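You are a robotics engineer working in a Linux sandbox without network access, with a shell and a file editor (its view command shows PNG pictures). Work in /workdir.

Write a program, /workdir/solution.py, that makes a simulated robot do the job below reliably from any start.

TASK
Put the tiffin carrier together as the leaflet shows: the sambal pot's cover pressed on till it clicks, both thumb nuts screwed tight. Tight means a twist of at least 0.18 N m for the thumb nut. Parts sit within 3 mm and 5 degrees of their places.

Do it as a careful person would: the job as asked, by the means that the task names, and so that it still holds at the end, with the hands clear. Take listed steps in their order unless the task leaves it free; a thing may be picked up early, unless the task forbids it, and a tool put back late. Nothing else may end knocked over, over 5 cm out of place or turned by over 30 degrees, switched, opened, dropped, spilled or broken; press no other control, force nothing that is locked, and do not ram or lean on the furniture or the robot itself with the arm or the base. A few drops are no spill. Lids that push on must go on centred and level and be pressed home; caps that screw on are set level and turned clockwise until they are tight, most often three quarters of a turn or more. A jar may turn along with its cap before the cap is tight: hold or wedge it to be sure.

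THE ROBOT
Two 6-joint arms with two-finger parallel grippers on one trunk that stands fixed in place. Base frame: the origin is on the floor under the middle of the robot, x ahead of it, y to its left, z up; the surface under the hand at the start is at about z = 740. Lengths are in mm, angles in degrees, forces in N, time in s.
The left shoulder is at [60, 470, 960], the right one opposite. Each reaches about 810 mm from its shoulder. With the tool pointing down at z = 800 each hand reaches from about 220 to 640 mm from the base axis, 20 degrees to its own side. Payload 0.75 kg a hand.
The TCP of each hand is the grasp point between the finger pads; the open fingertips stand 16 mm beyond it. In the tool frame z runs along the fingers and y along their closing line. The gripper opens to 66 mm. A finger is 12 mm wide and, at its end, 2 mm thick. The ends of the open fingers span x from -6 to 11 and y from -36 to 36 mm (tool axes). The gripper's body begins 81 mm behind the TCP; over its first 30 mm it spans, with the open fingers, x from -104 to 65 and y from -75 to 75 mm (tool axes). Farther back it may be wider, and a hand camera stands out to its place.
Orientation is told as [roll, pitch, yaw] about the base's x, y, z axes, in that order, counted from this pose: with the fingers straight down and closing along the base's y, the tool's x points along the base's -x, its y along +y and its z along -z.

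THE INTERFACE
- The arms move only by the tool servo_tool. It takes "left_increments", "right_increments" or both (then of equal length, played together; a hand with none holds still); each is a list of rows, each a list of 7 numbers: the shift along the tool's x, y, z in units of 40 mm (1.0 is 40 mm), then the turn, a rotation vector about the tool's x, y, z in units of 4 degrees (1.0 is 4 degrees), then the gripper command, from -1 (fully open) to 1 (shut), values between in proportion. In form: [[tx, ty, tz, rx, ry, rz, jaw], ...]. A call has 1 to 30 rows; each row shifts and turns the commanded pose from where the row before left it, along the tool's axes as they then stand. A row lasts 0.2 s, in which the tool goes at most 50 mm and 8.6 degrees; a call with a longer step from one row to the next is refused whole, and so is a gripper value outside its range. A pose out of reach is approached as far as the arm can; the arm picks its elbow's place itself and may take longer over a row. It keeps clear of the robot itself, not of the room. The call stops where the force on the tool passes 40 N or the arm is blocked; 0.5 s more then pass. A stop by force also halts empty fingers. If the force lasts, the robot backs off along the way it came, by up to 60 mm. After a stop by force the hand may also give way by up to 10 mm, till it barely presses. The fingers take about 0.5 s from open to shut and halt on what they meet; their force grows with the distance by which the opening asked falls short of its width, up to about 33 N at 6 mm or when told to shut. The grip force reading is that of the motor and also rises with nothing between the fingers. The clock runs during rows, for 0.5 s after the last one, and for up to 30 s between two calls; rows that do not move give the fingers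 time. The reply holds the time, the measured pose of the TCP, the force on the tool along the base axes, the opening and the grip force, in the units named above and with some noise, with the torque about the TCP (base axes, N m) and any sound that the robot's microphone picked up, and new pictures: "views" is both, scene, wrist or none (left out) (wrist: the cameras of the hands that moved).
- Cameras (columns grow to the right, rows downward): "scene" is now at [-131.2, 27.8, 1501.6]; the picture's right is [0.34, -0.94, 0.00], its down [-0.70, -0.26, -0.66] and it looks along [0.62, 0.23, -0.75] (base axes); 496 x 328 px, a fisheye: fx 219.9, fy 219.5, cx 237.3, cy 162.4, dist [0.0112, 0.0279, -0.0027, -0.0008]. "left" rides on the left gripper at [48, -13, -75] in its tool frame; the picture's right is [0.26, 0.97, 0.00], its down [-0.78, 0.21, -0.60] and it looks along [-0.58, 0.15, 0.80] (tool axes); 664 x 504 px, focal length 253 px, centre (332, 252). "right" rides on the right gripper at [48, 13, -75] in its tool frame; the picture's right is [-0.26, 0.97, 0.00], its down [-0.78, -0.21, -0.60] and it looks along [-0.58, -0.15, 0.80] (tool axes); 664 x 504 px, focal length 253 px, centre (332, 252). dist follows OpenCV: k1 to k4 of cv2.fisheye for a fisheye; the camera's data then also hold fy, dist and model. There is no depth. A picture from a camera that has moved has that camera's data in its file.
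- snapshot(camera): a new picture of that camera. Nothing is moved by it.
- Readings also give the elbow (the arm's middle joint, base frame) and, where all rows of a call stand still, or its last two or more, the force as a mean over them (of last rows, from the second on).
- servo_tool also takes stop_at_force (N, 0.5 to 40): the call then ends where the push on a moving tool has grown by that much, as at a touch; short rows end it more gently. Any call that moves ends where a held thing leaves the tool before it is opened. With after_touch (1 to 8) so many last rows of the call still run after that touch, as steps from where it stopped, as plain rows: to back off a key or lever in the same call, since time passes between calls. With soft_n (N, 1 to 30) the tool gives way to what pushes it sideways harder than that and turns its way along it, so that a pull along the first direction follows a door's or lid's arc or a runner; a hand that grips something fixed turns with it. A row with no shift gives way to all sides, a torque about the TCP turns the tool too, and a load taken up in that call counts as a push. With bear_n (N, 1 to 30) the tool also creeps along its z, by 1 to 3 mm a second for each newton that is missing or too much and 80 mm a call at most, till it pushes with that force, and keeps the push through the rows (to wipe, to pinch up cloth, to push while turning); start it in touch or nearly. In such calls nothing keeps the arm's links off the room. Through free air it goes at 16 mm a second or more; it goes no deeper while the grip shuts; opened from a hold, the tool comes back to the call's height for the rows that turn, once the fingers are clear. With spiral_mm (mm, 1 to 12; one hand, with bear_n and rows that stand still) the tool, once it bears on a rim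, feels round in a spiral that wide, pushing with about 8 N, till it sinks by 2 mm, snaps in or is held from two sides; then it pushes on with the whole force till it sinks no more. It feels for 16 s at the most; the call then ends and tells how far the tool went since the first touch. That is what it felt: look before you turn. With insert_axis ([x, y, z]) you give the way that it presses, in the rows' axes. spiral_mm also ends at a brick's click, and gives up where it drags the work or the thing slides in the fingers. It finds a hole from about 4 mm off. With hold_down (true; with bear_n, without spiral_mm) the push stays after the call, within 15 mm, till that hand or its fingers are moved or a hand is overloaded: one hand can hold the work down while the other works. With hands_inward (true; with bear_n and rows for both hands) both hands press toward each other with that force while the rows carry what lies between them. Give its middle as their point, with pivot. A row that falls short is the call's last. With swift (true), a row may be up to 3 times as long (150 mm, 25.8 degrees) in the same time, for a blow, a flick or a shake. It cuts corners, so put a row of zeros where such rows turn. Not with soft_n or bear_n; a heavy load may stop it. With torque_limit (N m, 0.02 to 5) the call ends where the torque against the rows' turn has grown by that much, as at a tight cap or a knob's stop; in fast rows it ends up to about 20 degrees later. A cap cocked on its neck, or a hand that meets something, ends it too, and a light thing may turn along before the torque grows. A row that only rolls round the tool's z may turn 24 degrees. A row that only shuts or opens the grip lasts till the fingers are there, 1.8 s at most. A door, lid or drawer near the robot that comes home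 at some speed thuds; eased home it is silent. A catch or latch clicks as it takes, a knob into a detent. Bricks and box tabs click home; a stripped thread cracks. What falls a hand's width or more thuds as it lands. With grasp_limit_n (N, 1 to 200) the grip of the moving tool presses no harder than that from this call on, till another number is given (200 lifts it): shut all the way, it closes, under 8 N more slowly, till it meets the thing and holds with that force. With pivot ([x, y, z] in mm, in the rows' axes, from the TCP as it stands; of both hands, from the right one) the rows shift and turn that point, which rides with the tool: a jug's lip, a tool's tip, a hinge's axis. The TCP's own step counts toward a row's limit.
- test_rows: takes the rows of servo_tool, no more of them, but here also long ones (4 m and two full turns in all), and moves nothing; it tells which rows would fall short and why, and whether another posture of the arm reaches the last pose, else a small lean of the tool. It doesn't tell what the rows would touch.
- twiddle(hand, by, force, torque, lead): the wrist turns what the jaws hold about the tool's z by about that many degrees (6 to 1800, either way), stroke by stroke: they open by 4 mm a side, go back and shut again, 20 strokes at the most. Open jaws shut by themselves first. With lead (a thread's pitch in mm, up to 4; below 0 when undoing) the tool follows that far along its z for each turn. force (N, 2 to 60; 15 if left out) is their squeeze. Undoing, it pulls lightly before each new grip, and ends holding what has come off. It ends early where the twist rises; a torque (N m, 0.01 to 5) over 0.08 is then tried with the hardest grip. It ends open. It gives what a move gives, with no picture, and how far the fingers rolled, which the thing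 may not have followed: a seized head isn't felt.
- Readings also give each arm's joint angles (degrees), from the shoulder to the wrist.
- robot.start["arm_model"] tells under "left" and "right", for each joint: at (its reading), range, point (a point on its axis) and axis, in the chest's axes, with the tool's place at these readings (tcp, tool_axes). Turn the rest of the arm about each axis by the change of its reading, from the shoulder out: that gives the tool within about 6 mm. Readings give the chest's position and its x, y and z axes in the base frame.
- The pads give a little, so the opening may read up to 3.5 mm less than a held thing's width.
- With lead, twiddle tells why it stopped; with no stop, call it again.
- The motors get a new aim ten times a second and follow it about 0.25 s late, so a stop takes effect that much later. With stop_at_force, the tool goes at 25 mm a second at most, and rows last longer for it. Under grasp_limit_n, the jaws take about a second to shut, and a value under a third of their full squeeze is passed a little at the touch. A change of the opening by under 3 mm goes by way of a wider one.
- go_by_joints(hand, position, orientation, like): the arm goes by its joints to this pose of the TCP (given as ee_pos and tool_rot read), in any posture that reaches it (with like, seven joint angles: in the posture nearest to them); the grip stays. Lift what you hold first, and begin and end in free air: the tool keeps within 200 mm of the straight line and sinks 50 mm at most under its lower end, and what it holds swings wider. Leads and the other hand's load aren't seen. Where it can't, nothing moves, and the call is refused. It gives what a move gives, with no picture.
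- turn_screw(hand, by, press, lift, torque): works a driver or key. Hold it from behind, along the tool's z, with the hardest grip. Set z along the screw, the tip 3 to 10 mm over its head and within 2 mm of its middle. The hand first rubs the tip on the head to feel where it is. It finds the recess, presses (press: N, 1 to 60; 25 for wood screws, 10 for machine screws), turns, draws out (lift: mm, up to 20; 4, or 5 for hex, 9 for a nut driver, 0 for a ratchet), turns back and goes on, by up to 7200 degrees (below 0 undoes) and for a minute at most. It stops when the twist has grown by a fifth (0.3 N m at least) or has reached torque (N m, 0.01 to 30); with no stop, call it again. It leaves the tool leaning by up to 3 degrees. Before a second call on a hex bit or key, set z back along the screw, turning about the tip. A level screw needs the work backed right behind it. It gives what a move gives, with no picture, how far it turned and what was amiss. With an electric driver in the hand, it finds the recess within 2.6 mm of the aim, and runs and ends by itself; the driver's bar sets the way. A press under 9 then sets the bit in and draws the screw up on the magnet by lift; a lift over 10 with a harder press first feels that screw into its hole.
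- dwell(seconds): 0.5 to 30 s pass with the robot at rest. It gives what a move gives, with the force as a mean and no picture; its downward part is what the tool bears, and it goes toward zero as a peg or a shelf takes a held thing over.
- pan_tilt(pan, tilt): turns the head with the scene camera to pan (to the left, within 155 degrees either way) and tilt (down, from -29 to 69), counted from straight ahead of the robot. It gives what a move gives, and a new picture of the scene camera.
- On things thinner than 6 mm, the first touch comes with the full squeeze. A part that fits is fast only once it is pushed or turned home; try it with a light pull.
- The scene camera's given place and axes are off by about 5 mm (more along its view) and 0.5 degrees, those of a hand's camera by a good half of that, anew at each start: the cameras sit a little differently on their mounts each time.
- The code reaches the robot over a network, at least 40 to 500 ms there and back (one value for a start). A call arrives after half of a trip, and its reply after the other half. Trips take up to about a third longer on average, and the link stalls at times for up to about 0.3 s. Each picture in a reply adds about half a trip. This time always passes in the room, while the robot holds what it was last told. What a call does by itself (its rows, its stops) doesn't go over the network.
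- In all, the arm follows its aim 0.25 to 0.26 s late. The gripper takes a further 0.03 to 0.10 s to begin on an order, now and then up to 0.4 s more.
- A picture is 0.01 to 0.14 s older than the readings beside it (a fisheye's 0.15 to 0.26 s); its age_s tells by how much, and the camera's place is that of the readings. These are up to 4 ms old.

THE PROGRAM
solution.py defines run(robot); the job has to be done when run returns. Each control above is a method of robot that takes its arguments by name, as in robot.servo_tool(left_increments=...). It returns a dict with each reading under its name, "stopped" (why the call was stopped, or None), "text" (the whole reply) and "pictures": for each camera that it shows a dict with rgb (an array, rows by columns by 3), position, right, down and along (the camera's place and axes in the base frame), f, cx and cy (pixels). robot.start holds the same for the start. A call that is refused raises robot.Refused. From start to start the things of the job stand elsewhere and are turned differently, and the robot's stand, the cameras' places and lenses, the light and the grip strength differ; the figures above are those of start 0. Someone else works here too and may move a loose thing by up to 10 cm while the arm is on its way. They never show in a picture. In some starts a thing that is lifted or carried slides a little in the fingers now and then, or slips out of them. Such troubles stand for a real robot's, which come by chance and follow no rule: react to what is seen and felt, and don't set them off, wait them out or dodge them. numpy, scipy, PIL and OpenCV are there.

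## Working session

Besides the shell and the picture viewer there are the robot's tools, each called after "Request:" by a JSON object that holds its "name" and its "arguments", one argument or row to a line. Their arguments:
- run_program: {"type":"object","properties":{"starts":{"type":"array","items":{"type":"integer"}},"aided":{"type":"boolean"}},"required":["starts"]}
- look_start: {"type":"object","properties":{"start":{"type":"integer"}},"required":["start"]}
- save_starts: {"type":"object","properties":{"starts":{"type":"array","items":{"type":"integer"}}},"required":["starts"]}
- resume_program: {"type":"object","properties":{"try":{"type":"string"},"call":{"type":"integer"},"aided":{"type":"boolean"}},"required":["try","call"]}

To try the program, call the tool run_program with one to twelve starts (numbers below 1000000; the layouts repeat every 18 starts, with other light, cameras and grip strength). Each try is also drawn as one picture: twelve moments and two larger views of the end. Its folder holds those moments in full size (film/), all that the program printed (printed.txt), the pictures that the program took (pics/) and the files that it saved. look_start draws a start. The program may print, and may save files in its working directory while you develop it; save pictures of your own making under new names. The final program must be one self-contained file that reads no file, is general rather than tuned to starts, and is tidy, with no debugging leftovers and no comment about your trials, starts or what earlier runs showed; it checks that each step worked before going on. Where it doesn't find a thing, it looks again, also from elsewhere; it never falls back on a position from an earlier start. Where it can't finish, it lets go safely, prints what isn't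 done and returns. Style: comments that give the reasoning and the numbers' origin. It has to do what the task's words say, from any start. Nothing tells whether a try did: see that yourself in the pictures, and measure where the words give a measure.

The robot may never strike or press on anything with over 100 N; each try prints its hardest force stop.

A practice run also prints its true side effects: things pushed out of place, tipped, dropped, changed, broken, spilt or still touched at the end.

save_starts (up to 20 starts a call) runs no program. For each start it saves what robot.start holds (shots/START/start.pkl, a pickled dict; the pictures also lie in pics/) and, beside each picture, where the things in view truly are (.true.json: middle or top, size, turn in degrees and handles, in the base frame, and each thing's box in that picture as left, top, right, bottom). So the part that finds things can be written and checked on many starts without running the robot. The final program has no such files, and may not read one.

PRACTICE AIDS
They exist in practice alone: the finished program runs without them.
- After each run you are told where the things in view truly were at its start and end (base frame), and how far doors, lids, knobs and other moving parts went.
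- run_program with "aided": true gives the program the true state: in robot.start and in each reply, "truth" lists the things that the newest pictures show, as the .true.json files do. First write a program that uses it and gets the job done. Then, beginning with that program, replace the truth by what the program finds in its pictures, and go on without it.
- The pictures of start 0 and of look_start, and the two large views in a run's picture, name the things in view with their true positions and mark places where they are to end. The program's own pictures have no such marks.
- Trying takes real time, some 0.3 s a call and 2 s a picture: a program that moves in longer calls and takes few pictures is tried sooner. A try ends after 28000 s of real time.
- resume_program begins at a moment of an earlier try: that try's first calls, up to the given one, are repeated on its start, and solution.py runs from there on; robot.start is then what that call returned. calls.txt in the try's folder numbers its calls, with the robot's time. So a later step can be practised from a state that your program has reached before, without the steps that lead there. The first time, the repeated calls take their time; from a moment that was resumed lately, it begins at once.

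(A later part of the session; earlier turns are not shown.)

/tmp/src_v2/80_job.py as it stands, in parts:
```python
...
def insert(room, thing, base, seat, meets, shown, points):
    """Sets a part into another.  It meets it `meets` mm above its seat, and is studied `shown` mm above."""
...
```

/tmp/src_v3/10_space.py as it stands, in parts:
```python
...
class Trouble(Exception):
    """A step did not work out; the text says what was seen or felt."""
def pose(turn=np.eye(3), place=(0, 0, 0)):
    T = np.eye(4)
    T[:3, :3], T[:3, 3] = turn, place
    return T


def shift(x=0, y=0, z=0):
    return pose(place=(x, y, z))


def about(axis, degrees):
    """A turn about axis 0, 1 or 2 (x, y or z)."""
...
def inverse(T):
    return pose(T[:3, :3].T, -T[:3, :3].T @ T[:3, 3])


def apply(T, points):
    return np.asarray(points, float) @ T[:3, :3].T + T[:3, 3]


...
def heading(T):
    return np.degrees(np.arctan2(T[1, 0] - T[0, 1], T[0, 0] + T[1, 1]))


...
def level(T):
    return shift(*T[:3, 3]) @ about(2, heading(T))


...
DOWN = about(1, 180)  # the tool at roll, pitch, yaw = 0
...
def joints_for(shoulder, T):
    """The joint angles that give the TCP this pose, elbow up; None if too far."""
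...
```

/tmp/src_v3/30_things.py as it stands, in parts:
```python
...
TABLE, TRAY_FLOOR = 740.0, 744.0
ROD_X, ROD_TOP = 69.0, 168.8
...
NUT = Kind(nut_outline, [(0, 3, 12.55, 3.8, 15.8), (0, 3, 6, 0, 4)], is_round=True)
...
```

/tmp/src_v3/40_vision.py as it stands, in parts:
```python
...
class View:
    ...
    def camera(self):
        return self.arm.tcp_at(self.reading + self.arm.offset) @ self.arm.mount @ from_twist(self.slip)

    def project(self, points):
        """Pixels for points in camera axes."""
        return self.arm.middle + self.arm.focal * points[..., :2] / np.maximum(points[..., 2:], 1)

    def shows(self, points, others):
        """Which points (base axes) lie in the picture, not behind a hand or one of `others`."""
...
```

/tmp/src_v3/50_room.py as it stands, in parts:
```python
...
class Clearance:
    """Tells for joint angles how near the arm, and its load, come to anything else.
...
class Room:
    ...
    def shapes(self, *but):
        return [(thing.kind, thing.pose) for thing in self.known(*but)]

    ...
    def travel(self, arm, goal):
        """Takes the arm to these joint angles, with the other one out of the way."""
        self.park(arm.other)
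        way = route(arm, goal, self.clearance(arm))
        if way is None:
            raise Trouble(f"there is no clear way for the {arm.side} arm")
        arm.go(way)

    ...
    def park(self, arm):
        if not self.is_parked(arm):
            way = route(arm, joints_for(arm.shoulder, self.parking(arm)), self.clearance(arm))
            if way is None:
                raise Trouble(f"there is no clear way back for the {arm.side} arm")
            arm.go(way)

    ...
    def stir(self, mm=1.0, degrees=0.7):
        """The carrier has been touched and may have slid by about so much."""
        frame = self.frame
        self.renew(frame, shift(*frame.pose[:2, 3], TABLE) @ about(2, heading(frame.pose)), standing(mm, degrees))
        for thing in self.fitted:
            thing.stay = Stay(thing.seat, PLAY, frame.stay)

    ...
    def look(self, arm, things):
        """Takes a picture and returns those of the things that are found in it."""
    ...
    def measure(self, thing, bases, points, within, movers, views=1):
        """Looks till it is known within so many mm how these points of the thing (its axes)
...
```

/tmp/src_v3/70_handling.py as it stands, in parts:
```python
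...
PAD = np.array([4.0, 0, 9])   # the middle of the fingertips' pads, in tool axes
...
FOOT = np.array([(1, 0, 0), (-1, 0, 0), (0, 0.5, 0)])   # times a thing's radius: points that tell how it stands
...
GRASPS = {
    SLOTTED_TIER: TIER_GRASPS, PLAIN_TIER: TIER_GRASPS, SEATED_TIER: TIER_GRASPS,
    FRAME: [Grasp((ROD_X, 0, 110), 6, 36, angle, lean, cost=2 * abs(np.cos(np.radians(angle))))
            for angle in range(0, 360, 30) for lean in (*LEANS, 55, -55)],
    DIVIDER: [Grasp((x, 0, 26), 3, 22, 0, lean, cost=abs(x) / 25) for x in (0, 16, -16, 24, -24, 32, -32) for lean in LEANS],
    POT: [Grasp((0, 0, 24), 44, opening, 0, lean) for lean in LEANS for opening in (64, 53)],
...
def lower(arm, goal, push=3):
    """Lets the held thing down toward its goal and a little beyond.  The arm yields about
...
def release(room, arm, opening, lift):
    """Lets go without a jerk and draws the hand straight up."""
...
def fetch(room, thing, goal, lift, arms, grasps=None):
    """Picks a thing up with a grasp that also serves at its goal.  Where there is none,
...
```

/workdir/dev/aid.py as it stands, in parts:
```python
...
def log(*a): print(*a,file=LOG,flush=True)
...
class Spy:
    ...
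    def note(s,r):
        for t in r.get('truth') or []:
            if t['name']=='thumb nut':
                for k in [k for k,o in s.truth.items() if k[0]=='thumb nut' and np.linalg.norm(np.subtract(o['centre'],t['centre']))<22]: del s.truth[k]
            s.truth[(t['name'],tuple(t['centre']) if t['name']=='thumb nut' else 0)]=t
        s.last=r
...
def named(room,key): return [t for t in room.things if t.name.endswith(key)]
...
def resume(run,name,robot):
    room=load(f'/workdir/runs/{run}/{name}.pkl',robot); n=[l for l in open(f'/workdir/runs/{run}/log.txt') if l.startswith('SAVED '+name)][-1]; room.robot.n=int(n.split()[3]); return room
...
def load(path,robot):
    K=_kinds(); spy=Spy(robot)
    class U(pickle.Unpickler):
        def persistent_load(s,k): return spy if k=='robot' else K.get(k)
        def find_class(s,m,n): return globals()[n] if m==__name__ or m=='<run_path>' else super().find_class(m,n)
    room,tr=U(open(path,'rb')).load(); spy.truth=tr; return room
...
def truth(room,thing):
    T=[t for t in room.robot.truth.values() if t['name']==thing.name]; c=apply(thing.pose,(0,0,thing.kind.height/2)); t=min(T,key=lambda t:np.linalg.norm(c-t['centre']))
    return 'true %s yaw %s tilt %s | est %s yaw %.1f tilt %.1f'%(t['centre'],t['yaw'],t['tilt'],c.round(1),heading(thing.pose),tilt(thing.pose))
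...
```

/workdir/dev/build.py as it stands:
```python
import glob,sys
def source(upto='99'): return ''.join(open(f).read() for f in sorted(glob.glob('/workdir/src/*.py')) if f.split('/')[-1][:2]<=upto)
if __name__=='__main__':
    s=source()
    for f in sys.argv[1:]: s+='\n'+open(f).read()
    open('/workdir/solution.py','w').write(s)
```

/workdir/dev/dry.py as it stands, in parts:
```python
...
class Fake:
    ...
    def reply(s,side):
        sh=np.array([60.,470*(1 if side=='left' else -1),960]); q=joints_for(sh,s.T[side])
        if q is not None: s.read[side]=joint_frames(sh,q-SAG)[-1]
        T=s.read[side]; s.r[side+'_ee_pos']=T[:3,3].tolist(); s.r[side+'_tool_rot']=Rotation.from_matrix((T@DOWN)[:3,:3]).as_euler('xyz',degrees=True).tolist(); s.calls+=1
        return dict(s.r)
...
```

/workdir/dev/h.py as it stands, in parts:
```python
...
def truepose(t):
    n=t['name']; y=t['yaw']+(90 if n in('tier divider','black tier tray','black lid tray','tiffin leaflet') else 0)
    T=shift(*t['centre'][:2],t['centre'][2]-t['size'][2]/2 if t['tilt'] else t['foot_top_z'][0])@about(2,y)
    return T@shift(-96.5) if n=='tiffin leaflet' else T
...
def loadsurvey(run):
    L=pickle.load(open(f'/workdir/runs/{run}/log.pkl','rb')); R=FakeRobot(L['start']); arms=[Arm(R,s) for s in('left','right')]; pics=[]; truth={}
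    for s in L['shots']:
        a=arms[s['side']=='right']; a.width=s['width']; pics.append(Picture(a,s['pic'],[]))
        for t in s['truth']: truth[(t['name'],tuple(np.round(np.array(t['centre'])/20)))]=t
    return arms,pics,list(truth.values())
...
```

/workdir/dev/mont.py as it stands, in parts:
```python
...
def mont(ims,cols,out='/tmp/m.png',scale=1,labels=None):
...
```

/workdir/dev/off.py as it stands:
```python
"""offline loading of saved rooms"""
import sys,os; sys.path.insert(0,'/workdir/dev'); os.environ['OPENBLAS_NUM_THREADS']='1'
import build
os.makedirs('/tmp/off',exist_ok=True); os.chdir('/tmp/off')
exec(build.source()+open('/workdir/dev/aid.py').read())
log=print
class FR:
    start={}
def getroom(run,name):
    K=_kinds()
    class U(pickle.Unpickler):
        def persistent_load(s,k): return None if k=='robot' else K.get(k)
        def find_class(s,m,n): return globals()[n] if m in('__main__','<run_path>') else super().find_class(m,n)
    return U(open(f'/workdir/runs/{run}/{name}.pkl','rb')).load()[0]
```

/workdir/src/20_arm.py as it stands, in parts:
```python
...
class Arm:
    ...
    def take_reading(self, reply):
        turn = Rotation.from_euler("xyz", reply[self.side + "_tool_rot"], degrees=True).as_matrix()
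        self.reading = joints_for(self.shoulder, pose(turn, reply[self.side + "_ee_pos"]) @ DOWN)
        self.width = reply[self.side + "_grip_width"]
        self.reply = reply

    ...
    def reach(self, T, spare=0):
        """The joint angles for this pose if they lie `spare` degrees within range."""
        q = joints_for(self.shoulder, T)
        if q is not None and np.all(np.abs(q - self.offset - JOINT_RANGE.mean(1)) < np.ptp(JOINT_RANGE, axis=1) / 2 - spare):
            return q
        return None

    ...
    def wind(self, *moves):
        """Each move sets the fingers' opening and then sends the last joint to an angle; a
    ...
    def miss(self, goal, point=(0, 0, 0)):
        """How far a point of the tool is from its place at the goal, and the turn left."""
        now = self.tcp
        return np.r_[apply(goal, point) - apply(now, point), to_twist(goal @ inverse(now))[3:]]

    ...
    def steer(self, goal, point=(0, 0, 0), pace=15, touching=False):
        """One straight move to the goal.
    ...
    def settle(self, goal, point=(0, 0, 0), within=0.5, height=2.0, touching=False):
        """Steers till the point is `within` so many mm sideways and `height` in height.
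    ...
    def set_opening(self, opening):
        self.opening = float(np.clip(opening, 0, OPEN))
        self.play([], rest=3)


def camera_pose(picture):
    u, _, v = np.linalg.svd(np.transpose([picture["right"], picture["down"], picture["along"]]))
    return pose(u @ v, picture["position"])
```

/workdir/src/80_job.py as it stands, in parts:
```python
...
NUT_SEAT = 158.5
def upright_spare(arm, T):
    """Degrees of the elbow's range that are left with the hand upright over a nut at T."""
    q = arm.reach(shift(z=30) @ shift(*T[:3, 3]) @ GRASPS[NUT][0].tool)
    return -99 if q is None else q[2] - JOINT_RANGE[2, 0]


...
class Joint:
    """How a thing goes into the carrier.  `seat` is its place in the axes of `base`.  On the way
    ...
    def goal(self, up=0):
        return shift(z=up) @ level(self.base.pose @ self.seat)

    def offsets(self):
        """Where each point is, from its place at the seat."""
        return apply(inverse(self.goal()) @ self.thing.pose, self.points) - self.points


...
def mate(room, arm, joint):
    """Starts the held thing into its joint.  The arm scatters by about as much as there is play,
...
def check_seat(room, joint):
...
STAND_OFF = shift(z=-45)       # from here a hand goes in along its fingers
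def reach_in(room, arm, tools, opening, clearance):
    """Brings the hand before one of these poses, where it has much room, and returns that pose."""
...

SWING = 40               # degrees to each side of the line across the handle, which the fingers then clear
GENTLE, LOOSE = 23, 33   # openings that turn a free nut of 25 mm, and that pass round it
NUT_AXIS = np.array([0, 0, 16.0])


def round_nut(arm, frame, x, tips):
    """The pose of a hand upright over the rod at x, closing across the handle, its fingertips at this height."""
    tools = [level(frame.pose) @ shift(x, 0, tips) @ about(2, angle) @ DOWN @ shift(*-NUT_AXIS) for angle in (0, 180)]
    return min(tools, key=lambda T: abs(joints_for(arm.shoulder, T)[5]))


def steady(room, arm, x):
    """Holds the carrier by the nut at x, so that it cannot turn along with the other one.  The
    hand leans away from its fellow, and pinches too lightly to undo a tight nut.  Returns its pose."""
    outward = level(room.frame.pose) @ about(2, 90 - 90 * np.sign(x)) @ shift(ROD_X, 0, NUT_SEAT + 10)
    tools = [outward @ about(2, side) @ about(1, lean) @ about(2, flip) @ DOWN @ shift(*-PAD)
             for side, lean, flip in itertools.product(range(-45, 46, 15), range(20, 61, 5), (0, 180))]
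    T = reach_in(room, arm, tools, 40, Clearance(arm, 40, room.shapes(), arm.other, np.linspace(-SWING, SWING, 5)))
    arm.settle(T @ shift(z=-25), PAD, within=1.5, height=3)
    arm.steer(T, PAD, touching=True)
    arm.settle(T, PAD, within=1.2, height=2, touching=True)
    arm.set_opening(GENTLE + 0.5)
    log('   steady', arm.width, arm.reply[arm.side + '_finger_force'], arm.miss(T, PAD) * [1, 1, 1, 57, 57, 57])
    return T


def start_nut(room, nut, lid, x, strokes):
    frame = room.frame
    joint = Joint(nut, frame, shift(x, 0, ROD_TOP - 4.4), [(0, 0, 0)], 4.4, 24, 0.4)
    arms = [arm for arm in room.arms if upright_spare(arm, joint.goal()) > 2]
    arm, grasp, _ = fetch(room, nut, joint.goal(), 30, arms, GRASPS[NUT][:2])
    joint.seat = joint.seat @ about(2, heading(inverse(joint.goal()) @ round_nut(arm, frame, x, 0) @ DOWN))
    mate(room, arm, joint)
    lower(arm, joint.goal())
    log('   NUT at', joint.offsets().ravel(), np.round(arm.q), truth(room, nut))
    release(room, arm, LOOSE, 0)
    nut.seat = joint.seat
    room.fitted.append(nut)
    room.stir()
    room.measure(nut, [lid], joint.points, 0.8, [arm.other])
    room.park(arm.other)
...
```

```bash
cd /workdir; ls runs/019_start2/pics/*.png | sed 's/.*\///' | sort -n | head -40 | tr '\n' ' '; grep -h "twiddle" runs/*/text.txt | sed 's/.*chest axes[^|]*|//' | cut -c1-600 | tail -3; cat dev/mont.py | head -20
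```

```text
780_left.png 801_right.png 802_left.png 822_right.png 841_right.png 860_right.png 880_right.png 899_right.png 918_right.png 937_right.png 957_right.png 971_right.png 981_left.png 999_left.png 1000_right.png 1019_left.png 1038_left.png 1044_left.png 1061_right.png 1062_left.png 1081_right.png 1089_left.png 1091_left.png 1116_left.png 1117_right.png 1135_left.png 1154_left.png 1173_left.png 1193_left.png 1212_left.png 1231_left.png 1250_left.png 1270_left.png 1274_left.png 1293_left.png 1312_left.png 1331_left.png 1351_left.png 1370_left.png 1376_left.png  head pan, tilt: [0.5, 58.0] | fingers rolled: 241.0 | strokes: 4
 head pan, tilt: [0.5, 58.0] | fingers rolled: 3.0 | strokes: 3 | stopped: the arm has no room for the strokes
import sys,pickle,numpy as np,cv2
def mont(ims,cols,out='/tmp/m.png',scale=1,labels=None):
    ims=[cv2.resize(np.ascontiguousarray(i),None,fx=scale,fy=scale,interpolation=cv2.INTER_CUBIC if scale>1 else cv2.INTER_AREA) for i in ims]
    h=max(i.shape[0] for i in ims);w=max(i.shape[1] for i in ims); rows=-(-len(ims)//cols)
    W=np.zeros((rows*h,cols*w,3),np.uint8)
    for k,i in enumerate(ims):
        if i.ndim==2: i=np.dstack([i]*3)
        i=i.copy()
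        if labels is not None: cv2.putText(i,str(labels[k]),(4,16),0,.55,(0,255,255),1,cv2.LINE_AA)
        W[k//cols*h:k//cols*h+i.shape[0],k%cols*w:k%cols*w+i.shape[1]]=i
    cv2.imwrite(out,W[...,::-1])
def plot(x,y,size=(240,200),lines=True,title=''):
    x=np.asarray(x,float);Y=np.asarray(y,float).reshape(len(x),-1); im=np.full((size[1],size[0],3),255,np.uint8)
    lo=np.array([x.min(),Y.min()]);hi=np.array([x.max(),Y.max()]); f=lambda p:((np.array(p)-lo)/(hi-lo+1e-9)*[size[0]-20,-(size[1]-40)]+[10,size[1]-18]).astype(np.int32)
    z=f([0,0]); cv2.line(im,(int(z[0]),0),(int(z[0]),size[1]),(200,200,200)); cv2.line(im,(0,int(z[1])),(size[0],int(z[1])),(200,200,200))
    for k,c in zip(range(Y.shape[1]),[(200,0,0),(0,150,0),(0,0,220),(200,150,0),(150,0,150),(0,150,150)]):
        P=f(np.c_[x,Y[:,k]])
        if lines: cv2.polylines(im,[P],False,tuple(int(v*.4+150) for v in c),1,cv2.LINE_AA)
        for p in P: cv2.circle(im,(int(p[0]),int(p[1])),1,c,-1)
    cv2.putText(im,'%s y %.2f..%.2f'%(title,lo[1],hi[1]),(3,12),0,.4,(0,0,0),1,cv2.LINE_AA); cv2.putText(im,'x %.2f..%.2f'%(lo[0],hi[0]),(3,size[1]-4),0,.4,(0,0,0),1,cv2.LINE_AA); cv2.rectangle(im,(0,0),(size[0]-1,size[1]-1),(0,0,0))
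```

```bash
cd /workdir; python3 - <<'EOF'
import sys; sys.path.insert(0,'dev')
from mont import *
L=[]
for n in ('801_right','802_left','957_right','1000_right','999_left','1019_left'):
    im=cv2.imread(f'runs/019_start2/pics/{n}.png')[::-1,::-1,::-1]; im=(255*(im/255.)**.55).astype(np.uint8)
    L.append(im[80:330,180:480])
mont(L,3,scale=1.6,labels=['801r','802l','957r','1000r','999l','1019l'])
EOF
```

```text
(no output)
```

View /tmp/m.png

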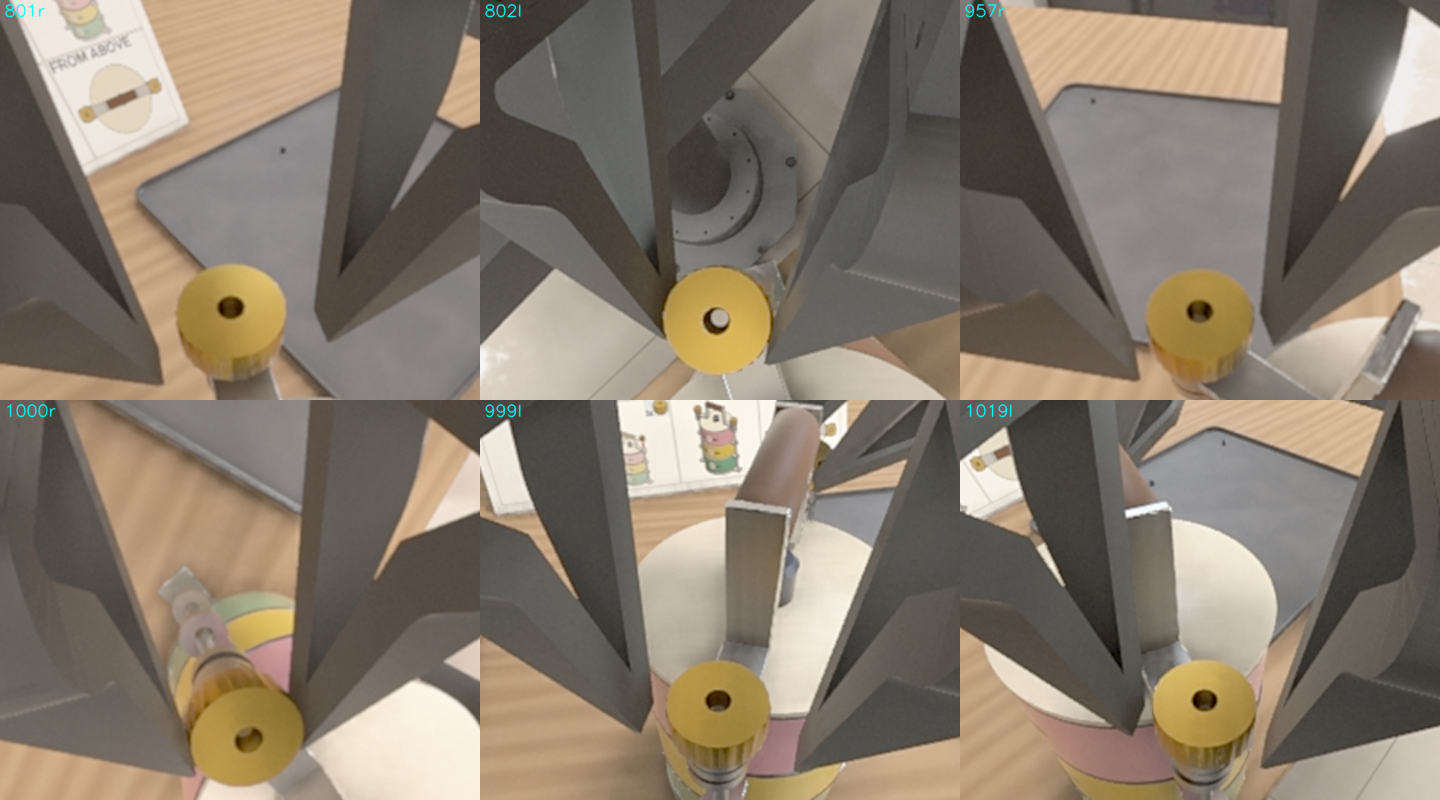

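```bash
cd /workdir; python3 - <<'EOF'
p='src/80_job.py'; s=open(p).read()
a=s.index('SWING = 40 '); 
s=s[:a]+'''SWING = 40               # degrees to each side of the line across the handle, which the fingers then clear
GENTLE, LOOSE = 23, 35   # openings that turn a free nut of 25 mm, and that pass round it
ON_AXIS = np.array([0, 0, 16.0])


def round_nut(arm, frame, nut, tips, pinch=ON_AXIS):
    """The pose of a hand upright over a nut at this place, closing across the handle, with
    the point `pinch` of the tool on the nut's axis, so many mm above the table."""
    tools = [shift(*nut[:2], TABLE + tips) @ about(2, heading(frame.pose) + angle) @ DOWN @ shift(*-pinch) for angle in (0, 180)]
    return min(tools, key=lambda T: abs(joints_for(arm.shoulder, T)[5]))


def centre_on(room, arm, nut, tips, pinch, roll=0):
    """Brings the open fingers, which are round the nut, to its middle.  The hand's own camera has it in full view."""
    room.stir(2, 1)
    if not room.look(arm, [nut]):
        raise Trouble(f"the {nut.name} is not between the fingers")
    tool = round_nut(arm, room.frame, nut.pose[:3, 3], tips, pinch) @ shift(*pinch) @ about(2, roll) @ shift(*-pinch)
    arm.settle(tool, pinch, within=0.9, height=1.8, touching=True)
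    log('   centred', arm.miss(tool, pinch) * [1, 1, 1, 57, 57, 57], truth(room, nut))


def steady(room, arm, nut):
    """Holds the carrier by this nut, so that it cannot turn along with the other one.  The hand
    leans away from its fellow, and pinches too lightly to undo a tight nut.  Returns its pose."""
    outward = level(room.frame.pose) @ about(2, 90 - 90 * np.sign(nut.seat[0, 3])) @ shift(ROD_X, 0, NUT_SEAT + 10)
    tools = [outward @ about(2, side) @ about(1, lean) @ about(2, flip) @ DOWN @ shift(*-PAD)
             for side, lean, flip in itertools.product(range(-45, 46, 15), range(20, 61, 5), (0, 180))]
    T = reach_in(room, arm, tools, 40, Clearance(arm, 40, room.shapes(), arm.other, np.linspace(-SWING, SWING, 5)))
    arm.settle(T @ shift(z=-25), PAD, within=1.5, height=3)
    arm.steer(T, PAD, touching=True)
    arm.settle(T, PAD, within=1.2, height=2, touching=True)
    arm.set_opening(GENTLE + 0.5)
    log('   steady', arm.width, arm.reply[arm.side + '_finger_force'], arm.miss(T, PAD) * [1, 1, 1, 57, 57, 57])
    return T


def start_nut(room, nut, lid, x, strokes):
    frame = room.frame
    joint = Joint(nut, frame, shift(x, 0, ROD_TOP - 4.4), [(0, 0, 0)], 4.4, 24, 0.4)
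    arms = [arm for arm in room.arms if upright_spare(arm, joint.goal()) > 2]
    arm, grasp, _ = fetch(room, nut, joint.goal(), 30, arms, GRASPS[NUT][:2])
    joint.seat = joint.seat @ about(2, heading(inverse(joint.goal()) @ round_nut(arm, frame, joint.goal()[:3, 3], ROD_TOP) @ DOWN))
    mate(room, arm, joint)
    lower(arm, joint.goal())
    log('   NUT at', joint.offsets().ravel(), np.round(arm.q), truth(room, nut))
    release(room, arm, LOOSE, 0)
    nut.seat = joint.seat
    room.fitted.append(nut)
    room.park(arm.other)
    centre_on(room, arm, nut, ROD_TOP - 3.4, ON_AXIS)
    middle = arm.reading[5]
    for stroke in range(strokes):
        arm.wind((LOOSE, middle - SWING), (GENTLE, middle + SWING))
        log('   stroke', stroke, 'twist %.3f' % arm.twist, arm.width, arm.reply[arm.side + '_finger_force'])
    arm.wind((LOOSE, middle))
    arm.steer(arm.tcp @ STAND_OFF, touching=True)
    joint.seat = shift(x, 0, NUT_SEAT + 1.5)
    check_seat(room, joint)


def at_nut(room, nut, other):
    """Puts one hand round the nut and the other on the other one."""
    arm = max(room.arms, key=lambda arm: arm.sign * (nut.pose[1, 3] - other.pose[1, 3]))
    tool = round_nut(arm, room.frame, nut.pose[:3, 3], NUT_SEAT + 4)
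    arm.set_opening(40)
    room.travel(arm, arm.reach(tool @ STAND_OFF))
    arm.settle(tool @ shift(z=-20), ON_AXIS, within=1.2, height=3)
    arm.steer(tool, ON_AXIS, touching=True)
    return arm, steady(room, arm.other, other)


def leave_nut(room, arm, hold):
    arm.other.set_opening(40)
    arm.other.steer(hold @ STAND_OFF, touching=True)
    room.park(arm.other)
    arm.steer(arm.tcp @ STAND_OFF, touching=True)
    room.stir(4, 3)
'''
open(p,'w').write(s)
EOF
cat > dev/probe6.py <<'EOF'
import traceback
def run(robot):
  try:
    room=resume('018_start2','both',robot); room.robot.note(robot.start)
    N=lambda k:named(room,k)[0]; frame=room.frame; L,R=room.arms; lid=N('lid')
    for a in room.arms: a.take_reading(robot.start)
    A,B=sorted(named(room,'nut'),key=lambda t:t.pose[0,3])
    def yaw(nut): return truth(room,nut).split('|')[0]
    def trial(arm,nut,px,tips,span,step,top):
        pinch=np.array([px,0,16.]); centre_on(room,arm,nut,tips,pinch,-span/2); y0=yaw(nut); a0=arm.command[5]; T0=arm.tcp; row=[]
        try:
            arm.wind((0,a0)); w=arm.width
            for ang in np.arange(step,span+.1,step):
                arm.wind((0,a0+ang)); row.append(arm.twist)
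                if arm.twist>top: break
            m=apply(inverse(T0),apply(arm.tcp,pinch))-pinch; w=arm.width
            arm.wind((0,arm.reading[5]-.36),(LOOSE,arm.reading[5])); arm.wind((LOOSE,a0))
        except Trouble as e: log(e); arm.set_opening(LOOSE); m=w=0
        log('T',arm.side,'px',px,'tips',tips-NUT_SEAT,' '.join('%.2f'%r for r in row),'w',w,m,y0,arm.heard)
        return max(row+[0])
    for nut,other,plan in ((B,A,'snug'),(A,B,'all'),(B,A,'all')):
        arm,hold=at_nut(room,nut,other)
        for k in range(14):
            if trial(arm,nut,0,NUT_SEAT+4,80,20,.19)>.19: break
        if plan=='all':
            for k in range(5):
                if trial(arm,nut,3,NUT_SEAT+2,24,4,.9)>.33: break
            for rep in range(2):
                for px,tips in ((0,5.5),(3,5.5),(5,5.5),(0,1),(3,1),(5,1)): trial(arm,nut,px,NUT_SEAT+tips,21,3,.9)
        leave_nut(room,arm,hold); room.measure(lid,[],FOOT*60,1.5,room.arms)
    for a in room.arms: room.park(a)
  except Exception: log(traceback.format_exc())
EOF
python3 dev/build.py dev/aid.py dev/probe6.py
```

```text
(no output)
```

Request:
{"name": "resume_program", "arguments": {
  "try": "018_start2",
  "call": 715,
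  "aided": true
}}

```text
start 2: the program ran to its end; ended at 2146 s after 594 calls; force stops 0; side effects: none; picture: runs/020_start2/film.png
truly, at the start (base frame, mm): tiffin frame middle [496.0, 44.0, 824.0], turned -92.0 degrees; green tiffin tier middle [391.0, 407.0, 769.0], turned -90.0 degrees; yellow tiffin tier middle [555.0, 368.0, 769.0], turned 167.0 degrees; pink tiffin tier middle [332.0, 46.0, 765.0], turned 120.0 degrees; tier divider middle [394.0, 267.0, 762.0], turned -90.0 degrees; sambal pot middle [341.0, 218.0, 759.0], turned 177.0 degrees; tiffin lid middle [438.0, -351.0, 757.0], turned -179.0 degrees; tiffin handle middle [682.0, -347.0, 766.0], turned -86.0 degrees; sambal pot cover middle [608.0, -338.0, 750.0], turned -127.0 degrees; thumb nut middle [624.0, -39.0, 748.0], turned -26.0 degrees; thumb nut middle [361.0, -207.0, 752.0], turned 92.0 degrees; black tier tray middle [464.0, 347.0, 747.0], turned -90.0 degrees; black lid tray middle [492.0, -275.0, 745.0], turned -89.0 degrees
truly, at the end (base frame, mm): tiffin frame middle [342.0, -13.0, 824.0], turned -28.0 degrees; green tiffin tier middle [342.0, -13.0, 770.0], turned 152.0 degrees; yellow tiffin tier middle [342.0, -13.0, 816.0], turned 152.0 degrees; pink tiffin tier middle [343.0, -13.0, 862.0], turned 152.0 degrees; tiffin lid middle [342.0, -13.0, 894.0], turned 152.0 degrees; tiffin handle middle [343.0, -12.0, 918.0], turned -28.0 degrees; thumb nut middle [281.0, 20.0, 906.0], turned -70.0 degrees; black tier tray middle [465.0, 347.0, 747.0], turned -90.0 degrees; black lid tray middle [492.0, -275.0, 745.0], turned -89.0 degrees
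```

```bash
cd /workdir; grep -v "^   look\|^   view\|^   centred" runs/020_start2/log.txt | cut -c1-200 | sed 's/tilt 0//'
```

```text
reach_in left mark 36.1 tilt 40 [266.08  18.08 912.88] [-70.   5.  26.  27.  23. 143.] 42
   steady 25.5 5.9 [-0.56  0.35  1.71 -0.08 -0.1  -0.11]
T right px 0 tips 4.0 0.08 0.10 0.12 0.13 w 24.4 [-0.53 -0.73  0.08] true [398.0, -46.0, 908.0] yaw 115.0   []
T right px 0 tips 4.0 0.12 0.11 0.11 0.11 w 24.7 [-1.6   0.59 -1.42] true [398.0, -46.0, 908.0] yaw 38.0   []
T right px 0 tips 4.0 0.09 0.09 0.12 0.14 w 25.2 [-0.2  -0.76  0.19] true [399.0, -45.0, 907.0] yaw -44.0   []
T right px 0 tips 4.0 0.17 0.10 0.12 0.10 w 24.4 [-0.89 -0.   -0.32] true [399.0, -45.0, 907.0] yaw -124.0   []
T right px 0 tips 4.0 0.14 0.10 0.11 0.15 w 24.7 [-0.43  0.16  0.28] true [398.0, -47.0, 907.0] yaw 157.0   []
T right px 0 tips 4.0 0.12 0.14 0.13 0.10 w 25.2 [-1.17 -0.05  0.48] true [398.0, -49.0, 907.0] yaw 75.0   []
T right px 0 tips 4.0 0.19 0.19 w 24.4 [-0.43  0.02  0.1 ] true [398.0, -48.0, 906.0] yaw -4.0   []
  measured blur 0.86 true [336.0, -20.0, 894.0] yaw 156.0  | est [334.4 -19.9 893.8] yaw -24.1 tilt 2.0
reach_in right mark 36.4 tilt 55 [403.53 -55.56 910.54] [ 29.  41. -22.  55.  85.  70.] 22
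   steady 25.2 6.0 [ 0.02  0.38  1.89  0.11 -0.2   0.02]
T left px 0 tips 4.0 0.18 0.17 0.17 0.24 w 24.4 [-0.67  1.12 -0.21] true [273.0, 9.0, 907.0] yaw 50.0   []
T left px 3 tips 2.0 0.23 0.28 0.26 0.28 0.28 0.30 w 25.0 [-0.32  1.5  -0.01] true [273.0, 11.0, 906.0] yaw -20.0   []
T left px 3 tips 2.0 0.29 0.20 0.15 0.25 0.25 0.34 w 24.7 [-0.1   1.33 -0.11] true [274.0, 11.0, 906.0] yaw -43.0   []
T left px 0 tips 5.5 0.26 0.27 0.22 0.17 0.07 0.17 0.25 w 24.4 [ 0.17  1.53 -0.39] true [274.0, 12.0, 906.0] yaw -49.0   []
T left px 3 tips 5.5 0.27 0.24 0.19 0.17 0.23 0.20 0.25 w 24.7 [0.49 0.76 0.9 ] true [274.0, 13.0, 906.0] yaw -50.0   []
T left px 5 tips 5.5 0.25 0.23 0.19 0.21 0.18 0.17 0.23 w 24.7 [-0.61  1.49 -1.37] true [274.0, 12.0, 906.0] yaw -51.0   []
T left px 0 tips 1.0 0.29 0.28 0.23 0.26 0.18 0.10 0.21 w 24.4 [ 0.31  0.88 -0.01] true [275.0, 15.0, 906.0] yaw -52.0   []
T left px 3 tips 1.0 0.32 0.25 0.23 0.28 0.17 0.16 0.19 w 24.7 [-1.11  1.88 -0.4 ] true [275.0, 15.0, 906.0] yaw -53.0   []
T left px 5 tips 1.0 0.32 0.27 0.23 0.25 0.23 0.17 0.18 w 24.7 [-0.27  1.7   0.43] true [276.0, 18.0, 906.0] yaw -56.0   []
T left px 0 tips 5.5 0.27 0.34 0.34 0.28 0.37 0.25 0.29 w 23.9 [ 2.37  0.37 -0.24] true [277.0, 20.0, 906.0] yaw -58.0   []
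T left px 3 tips 5.5 0.33 0.38 0.40 0.34 0.33 0.29 0.29 w 25.2 [-0.35  1.78 -0.19] true [278.0, 17.0, 906.0] yaw -60.0   []
T left px 5 tips 5.5 0.12 0.26 0.30 0.38 0.32 0.27 0.26 w 25.2 [0.2  1.51 0.4 ] true [279.0, 20.0, 906.0] yaw -68.0   []
T left px 0 tips 1.0 0.14 0.13 0.18 0.32 0.37 0.31 0.29 w 25.0 [1.79 0.62 0.83] true [279.0, 21.0, 906.0] yaw -70.0   []
T left px 3 tips 1.0 0.18 0.13 0.20 0.30 0.32 0.30 0.17 w 25.0 [-0.21  0.73  0.23] true [280.0, 21.0, 906.0] yaw -71.0   []
T left px 5 tips 1.0 0.20 0.12 0.11 0.25 0.31 0.37 0.29 w 25.0 [-0.22  3.84  0.09] true [280.0, 21.0, 906.0] yaw -72.0   []
  measured blur 0.89 true [339.0, -12.0, 894.0] yaw 148.0  | est [338.7 -11.7 893.8] yaw -28.4 tilt 0.6
reach_in left mark 36.7 tilt 35 [272.95  26.67 913.72] [-72.   7.  20.  29.  35. 131.] 45
   steady 25.5 7.8 [ 0.12 -0.28  1.08 -0.29 -0.16 -0.08]
T right px 0 tips 4.0 0.27 w 24.4 [-0.69 -0.09  0.11] true [398.0, -47.0, 906.0] yaw -43.0   []
T right px 3 tips 2.0 0.28 0.24 0.23 0.18 0.11 0.24 w 24.7 [-1.46  1.07 -0.41] true [398.0, -47.0, 906.0] yaw -52.0   []
T right px 3 tips 2.0 0.28 0.25 0.24 0.27 0.21 0.16 w 25.0 [-0.37 -0.34 -1.39] true [399.0, -47.0, 906.0] yaw -56.0   []
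T right px 3 tips 2.0 0.28 0.29 0.27 0.33 0.33 0.30 w 25.0 [-1.17  0.43  0.2 ] true [400.0, -47.0, 906.0] yaw -62.0   []
T right px 0 tips 5.5 0.14 0.14 0.13 0.26 0.31 0.27 0.28 w 24.7 [1.1  0.36 0.01] true [401.0, -46.0, 906.0] yaw -75.0   []
T right px 3 tips 5.5 0.23 0.18 0.14 0.22 0.31 0.36 0.39 w 24.7 [-0.54 -0.07  0.4 ] true [401.0, -47.0, 906.0] yaw -76.0   []
T right px 5 tips 5.5 0.25 0.25 0.17 0.18 0.19 0.27 0.37 w 24.7 [-0.27  0.03 -0.49] true [401.0, -47.0, 906.0] yaw -79.0   []
T right px 0 tips 1.0 0.24 0.25 0.21 0.16 0.15 0.25 0.28 w 24.4 [-0.53 -0.39 -0.19] true [401.0, -47.0, 906.0] yaw -80.0   []
T right px 3 tips 1.0 0.22 0.24 0.19 0.15 0.17 0.26 0.31 w 24.7 [-2.93 -0.43 -0.19] true [401.0, -46.0, 906.0] yaw -81.0   []
T right px 5 tips 1.0 0.23 0.19 0.19 0.12 0.10 0.22 0.33 w 24.4 [-2.54 -1.03 -1.21] true [402.0, -46.0, 906.0] yaw -81.0   []
T right px 0 tips 5.5 0.22 0.21 0.16 0.14 0.14 0.19 0.32 w 24.4 [-1.07  0.31 -0.25] true [403.0, -45.0, 906.0] yaw -81.0   []
T right px 3 tips 5.5 0.26 0.24 0.20 0.20 0.18 0.21 0.29 w 24.7 [-2.23 -0.55 -0.46] true [403.0, -45.0, 906.0] yaw -82.0   []
T right px 5 tips 5.5 0.23 0.25 0.23 0.18 0.18 0.21 0.32 w 24.7 [-1.09  1.61 -1.  ] true [403.0, -45.0, 906.0] yaw -82.0   []
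T right px 0 tips 1.0 0.26 0.28 0.25 0.16 0.15 0.16 0.25 w 24.7 [-2.04 -0.83 -0.56] true [403.0, -45.0, 906.0] yaw -83.0   []
T right px 3 tips 1.0 0.28 0.21 0.19 0.17 0.18 0.12 0.24 w 24.7 [-1.57 -0.22  0.4 ] true [403.0, -45.0, 906.0] yaw -83.0   []
T right px 5 tips 1.0 0.28 0.25 0.26 0.20 0.20 0.14 0.18 w 24.7 [-0.65  0.03  0.58] true [403.0, -45.0, 906.0] yaw -84.0   []
  measured blur 1.31 true [342.0, -13.0, 894.0] yaw 152.0  | est [339.6 -12.8 894.3] yaw -27.5 tilt 2.2
```

```bash
cd /workdir; python3 - <<'EOF'
import sys; sys.path.insert(0,'dev')
exec(open('dev/h.py').read())
L=[]
for k in range(12):
    arms,pics,truth=loadsurvey(f'006_start{k}')
    t=[t for t in truth if t['name']=='tiffin leaflet']
    if not t: print(k,'none'); continue
    T=truepose(t[0]); u,v=np.meshgrid(np.linspace(230,-230,460),np.linspace(295,-10,305))
    P=apply(T,np.stack([v*.342,u,v*.94],-1).reshape(-1,3))
    best=max(pics,key=lambda p:p.shows(P[::97],[]).mean()-np.linalg.norm(p.camera[:3,3]-T[:3,3])/2000)
    px=best.project(apply(inverse(best.camera),P)).reshape(305,460,2)
    L.append(cv2.remap(best.rgb,px.astype(np.float32),None,cv2.INTER_CUBIC)); 
print(len(pics),[np.round(p.camera[:3,3]) for p in pics])
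mont(L,4,scale=.85)
EOF
```

```text
18 [array([ 280.,  288., 1080.]), array([ 371.,  288., 1075.]), array([ 445.,  289., 1060.]), array([ 416.,  351., 1069.]), array([ 409.,  472., 1078.]), array([ 427.,  342., 1063.]), array([ 349.,  189., 1071.]), array([ 284.,  115., 1084.]), array([ 407.,  141., 1077.]), array([ 279., -287., 1080.]), array([ 366., -288., 1071.]), array([ 447., -288., 1063.]), array([ 414., -351., 1069.]), array([ 407., -470., 1078.]), array([ 424., -342., 1064.]), array([ 350., -189., 1072.]), array([ 282., -115., 1085.]), array([ 408., -139., 1077.])]
```

View /tmp/m.png

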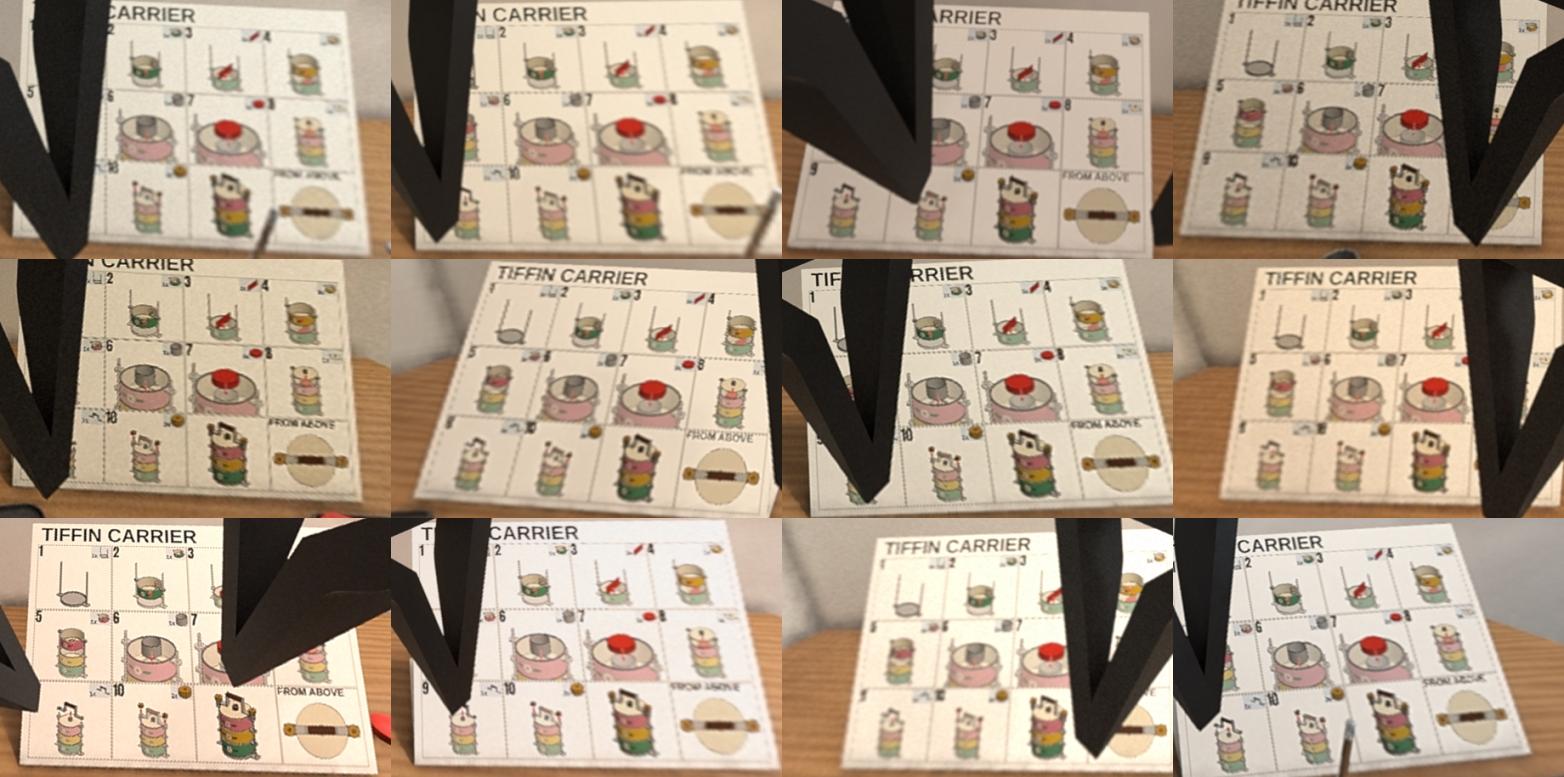

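```bash
cd /workdir; cat > /tmp/t2.py <<'EOF'
exec(open('/workdir/dev/off.py').read())
from mont import mont
import json,glob
room=getroom('018_start2','both'); F=room.frame.pose
L=[];N=[]
files=sorted(glob.glob('/workdir/runs/016_start2/pics/*[tl].png')+glob.glob('/workdir/runs/016_start2/pics/*left.png')+glob.glob('/workdir/runs/018_start2/pics/*t.png'))
best={}
for f in set(files):
    if 'scene' in f or int(f.split('/')[-1].split('_')[0])<430: continue
    j=json.load(open(f[:-4]+'.json')); C=camera_pose(j); e=apply(inverse(F),C[:3,3]); c=apply(inverse(C)@F,(0,0,80))
    if c[2]<50: continue
    u=np.array([332,252])+253*c[:2]/c[2]
    if np.any(u<60) or np.any(u>[600,440]): continue
    az=np.degrees(np.arctan2(e[1],e[0])); el=np.degrees(np.arctan2(e[2]-80,np.hypot(*e[:2]))); k=int(az//45)
    if k not in best or el<best[k][0]: best[k]=(el,az,f,u,c[2])
for k,(el,az,f,u,d) in sorted(best.items()):
    im=cv2.imread(f)[...,::-1]; r=int(253*130/d); im=cv2.getRectSubPix(np.ascontiguousarray(im),(2*r,2*r),tuple(map(float,u))); L.append(cv2.resize((255*(im/255.)**.7).astype(np.uint8),(380,380),interpolation=cv2.INTER_CUBIC)[::-1,::-1]); N.append('az %.0f el %.0f'%(az,el))
mont(L,4,labels=N)
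EOF
python3 /tmp/t2.py
```

```text
(no output)
```

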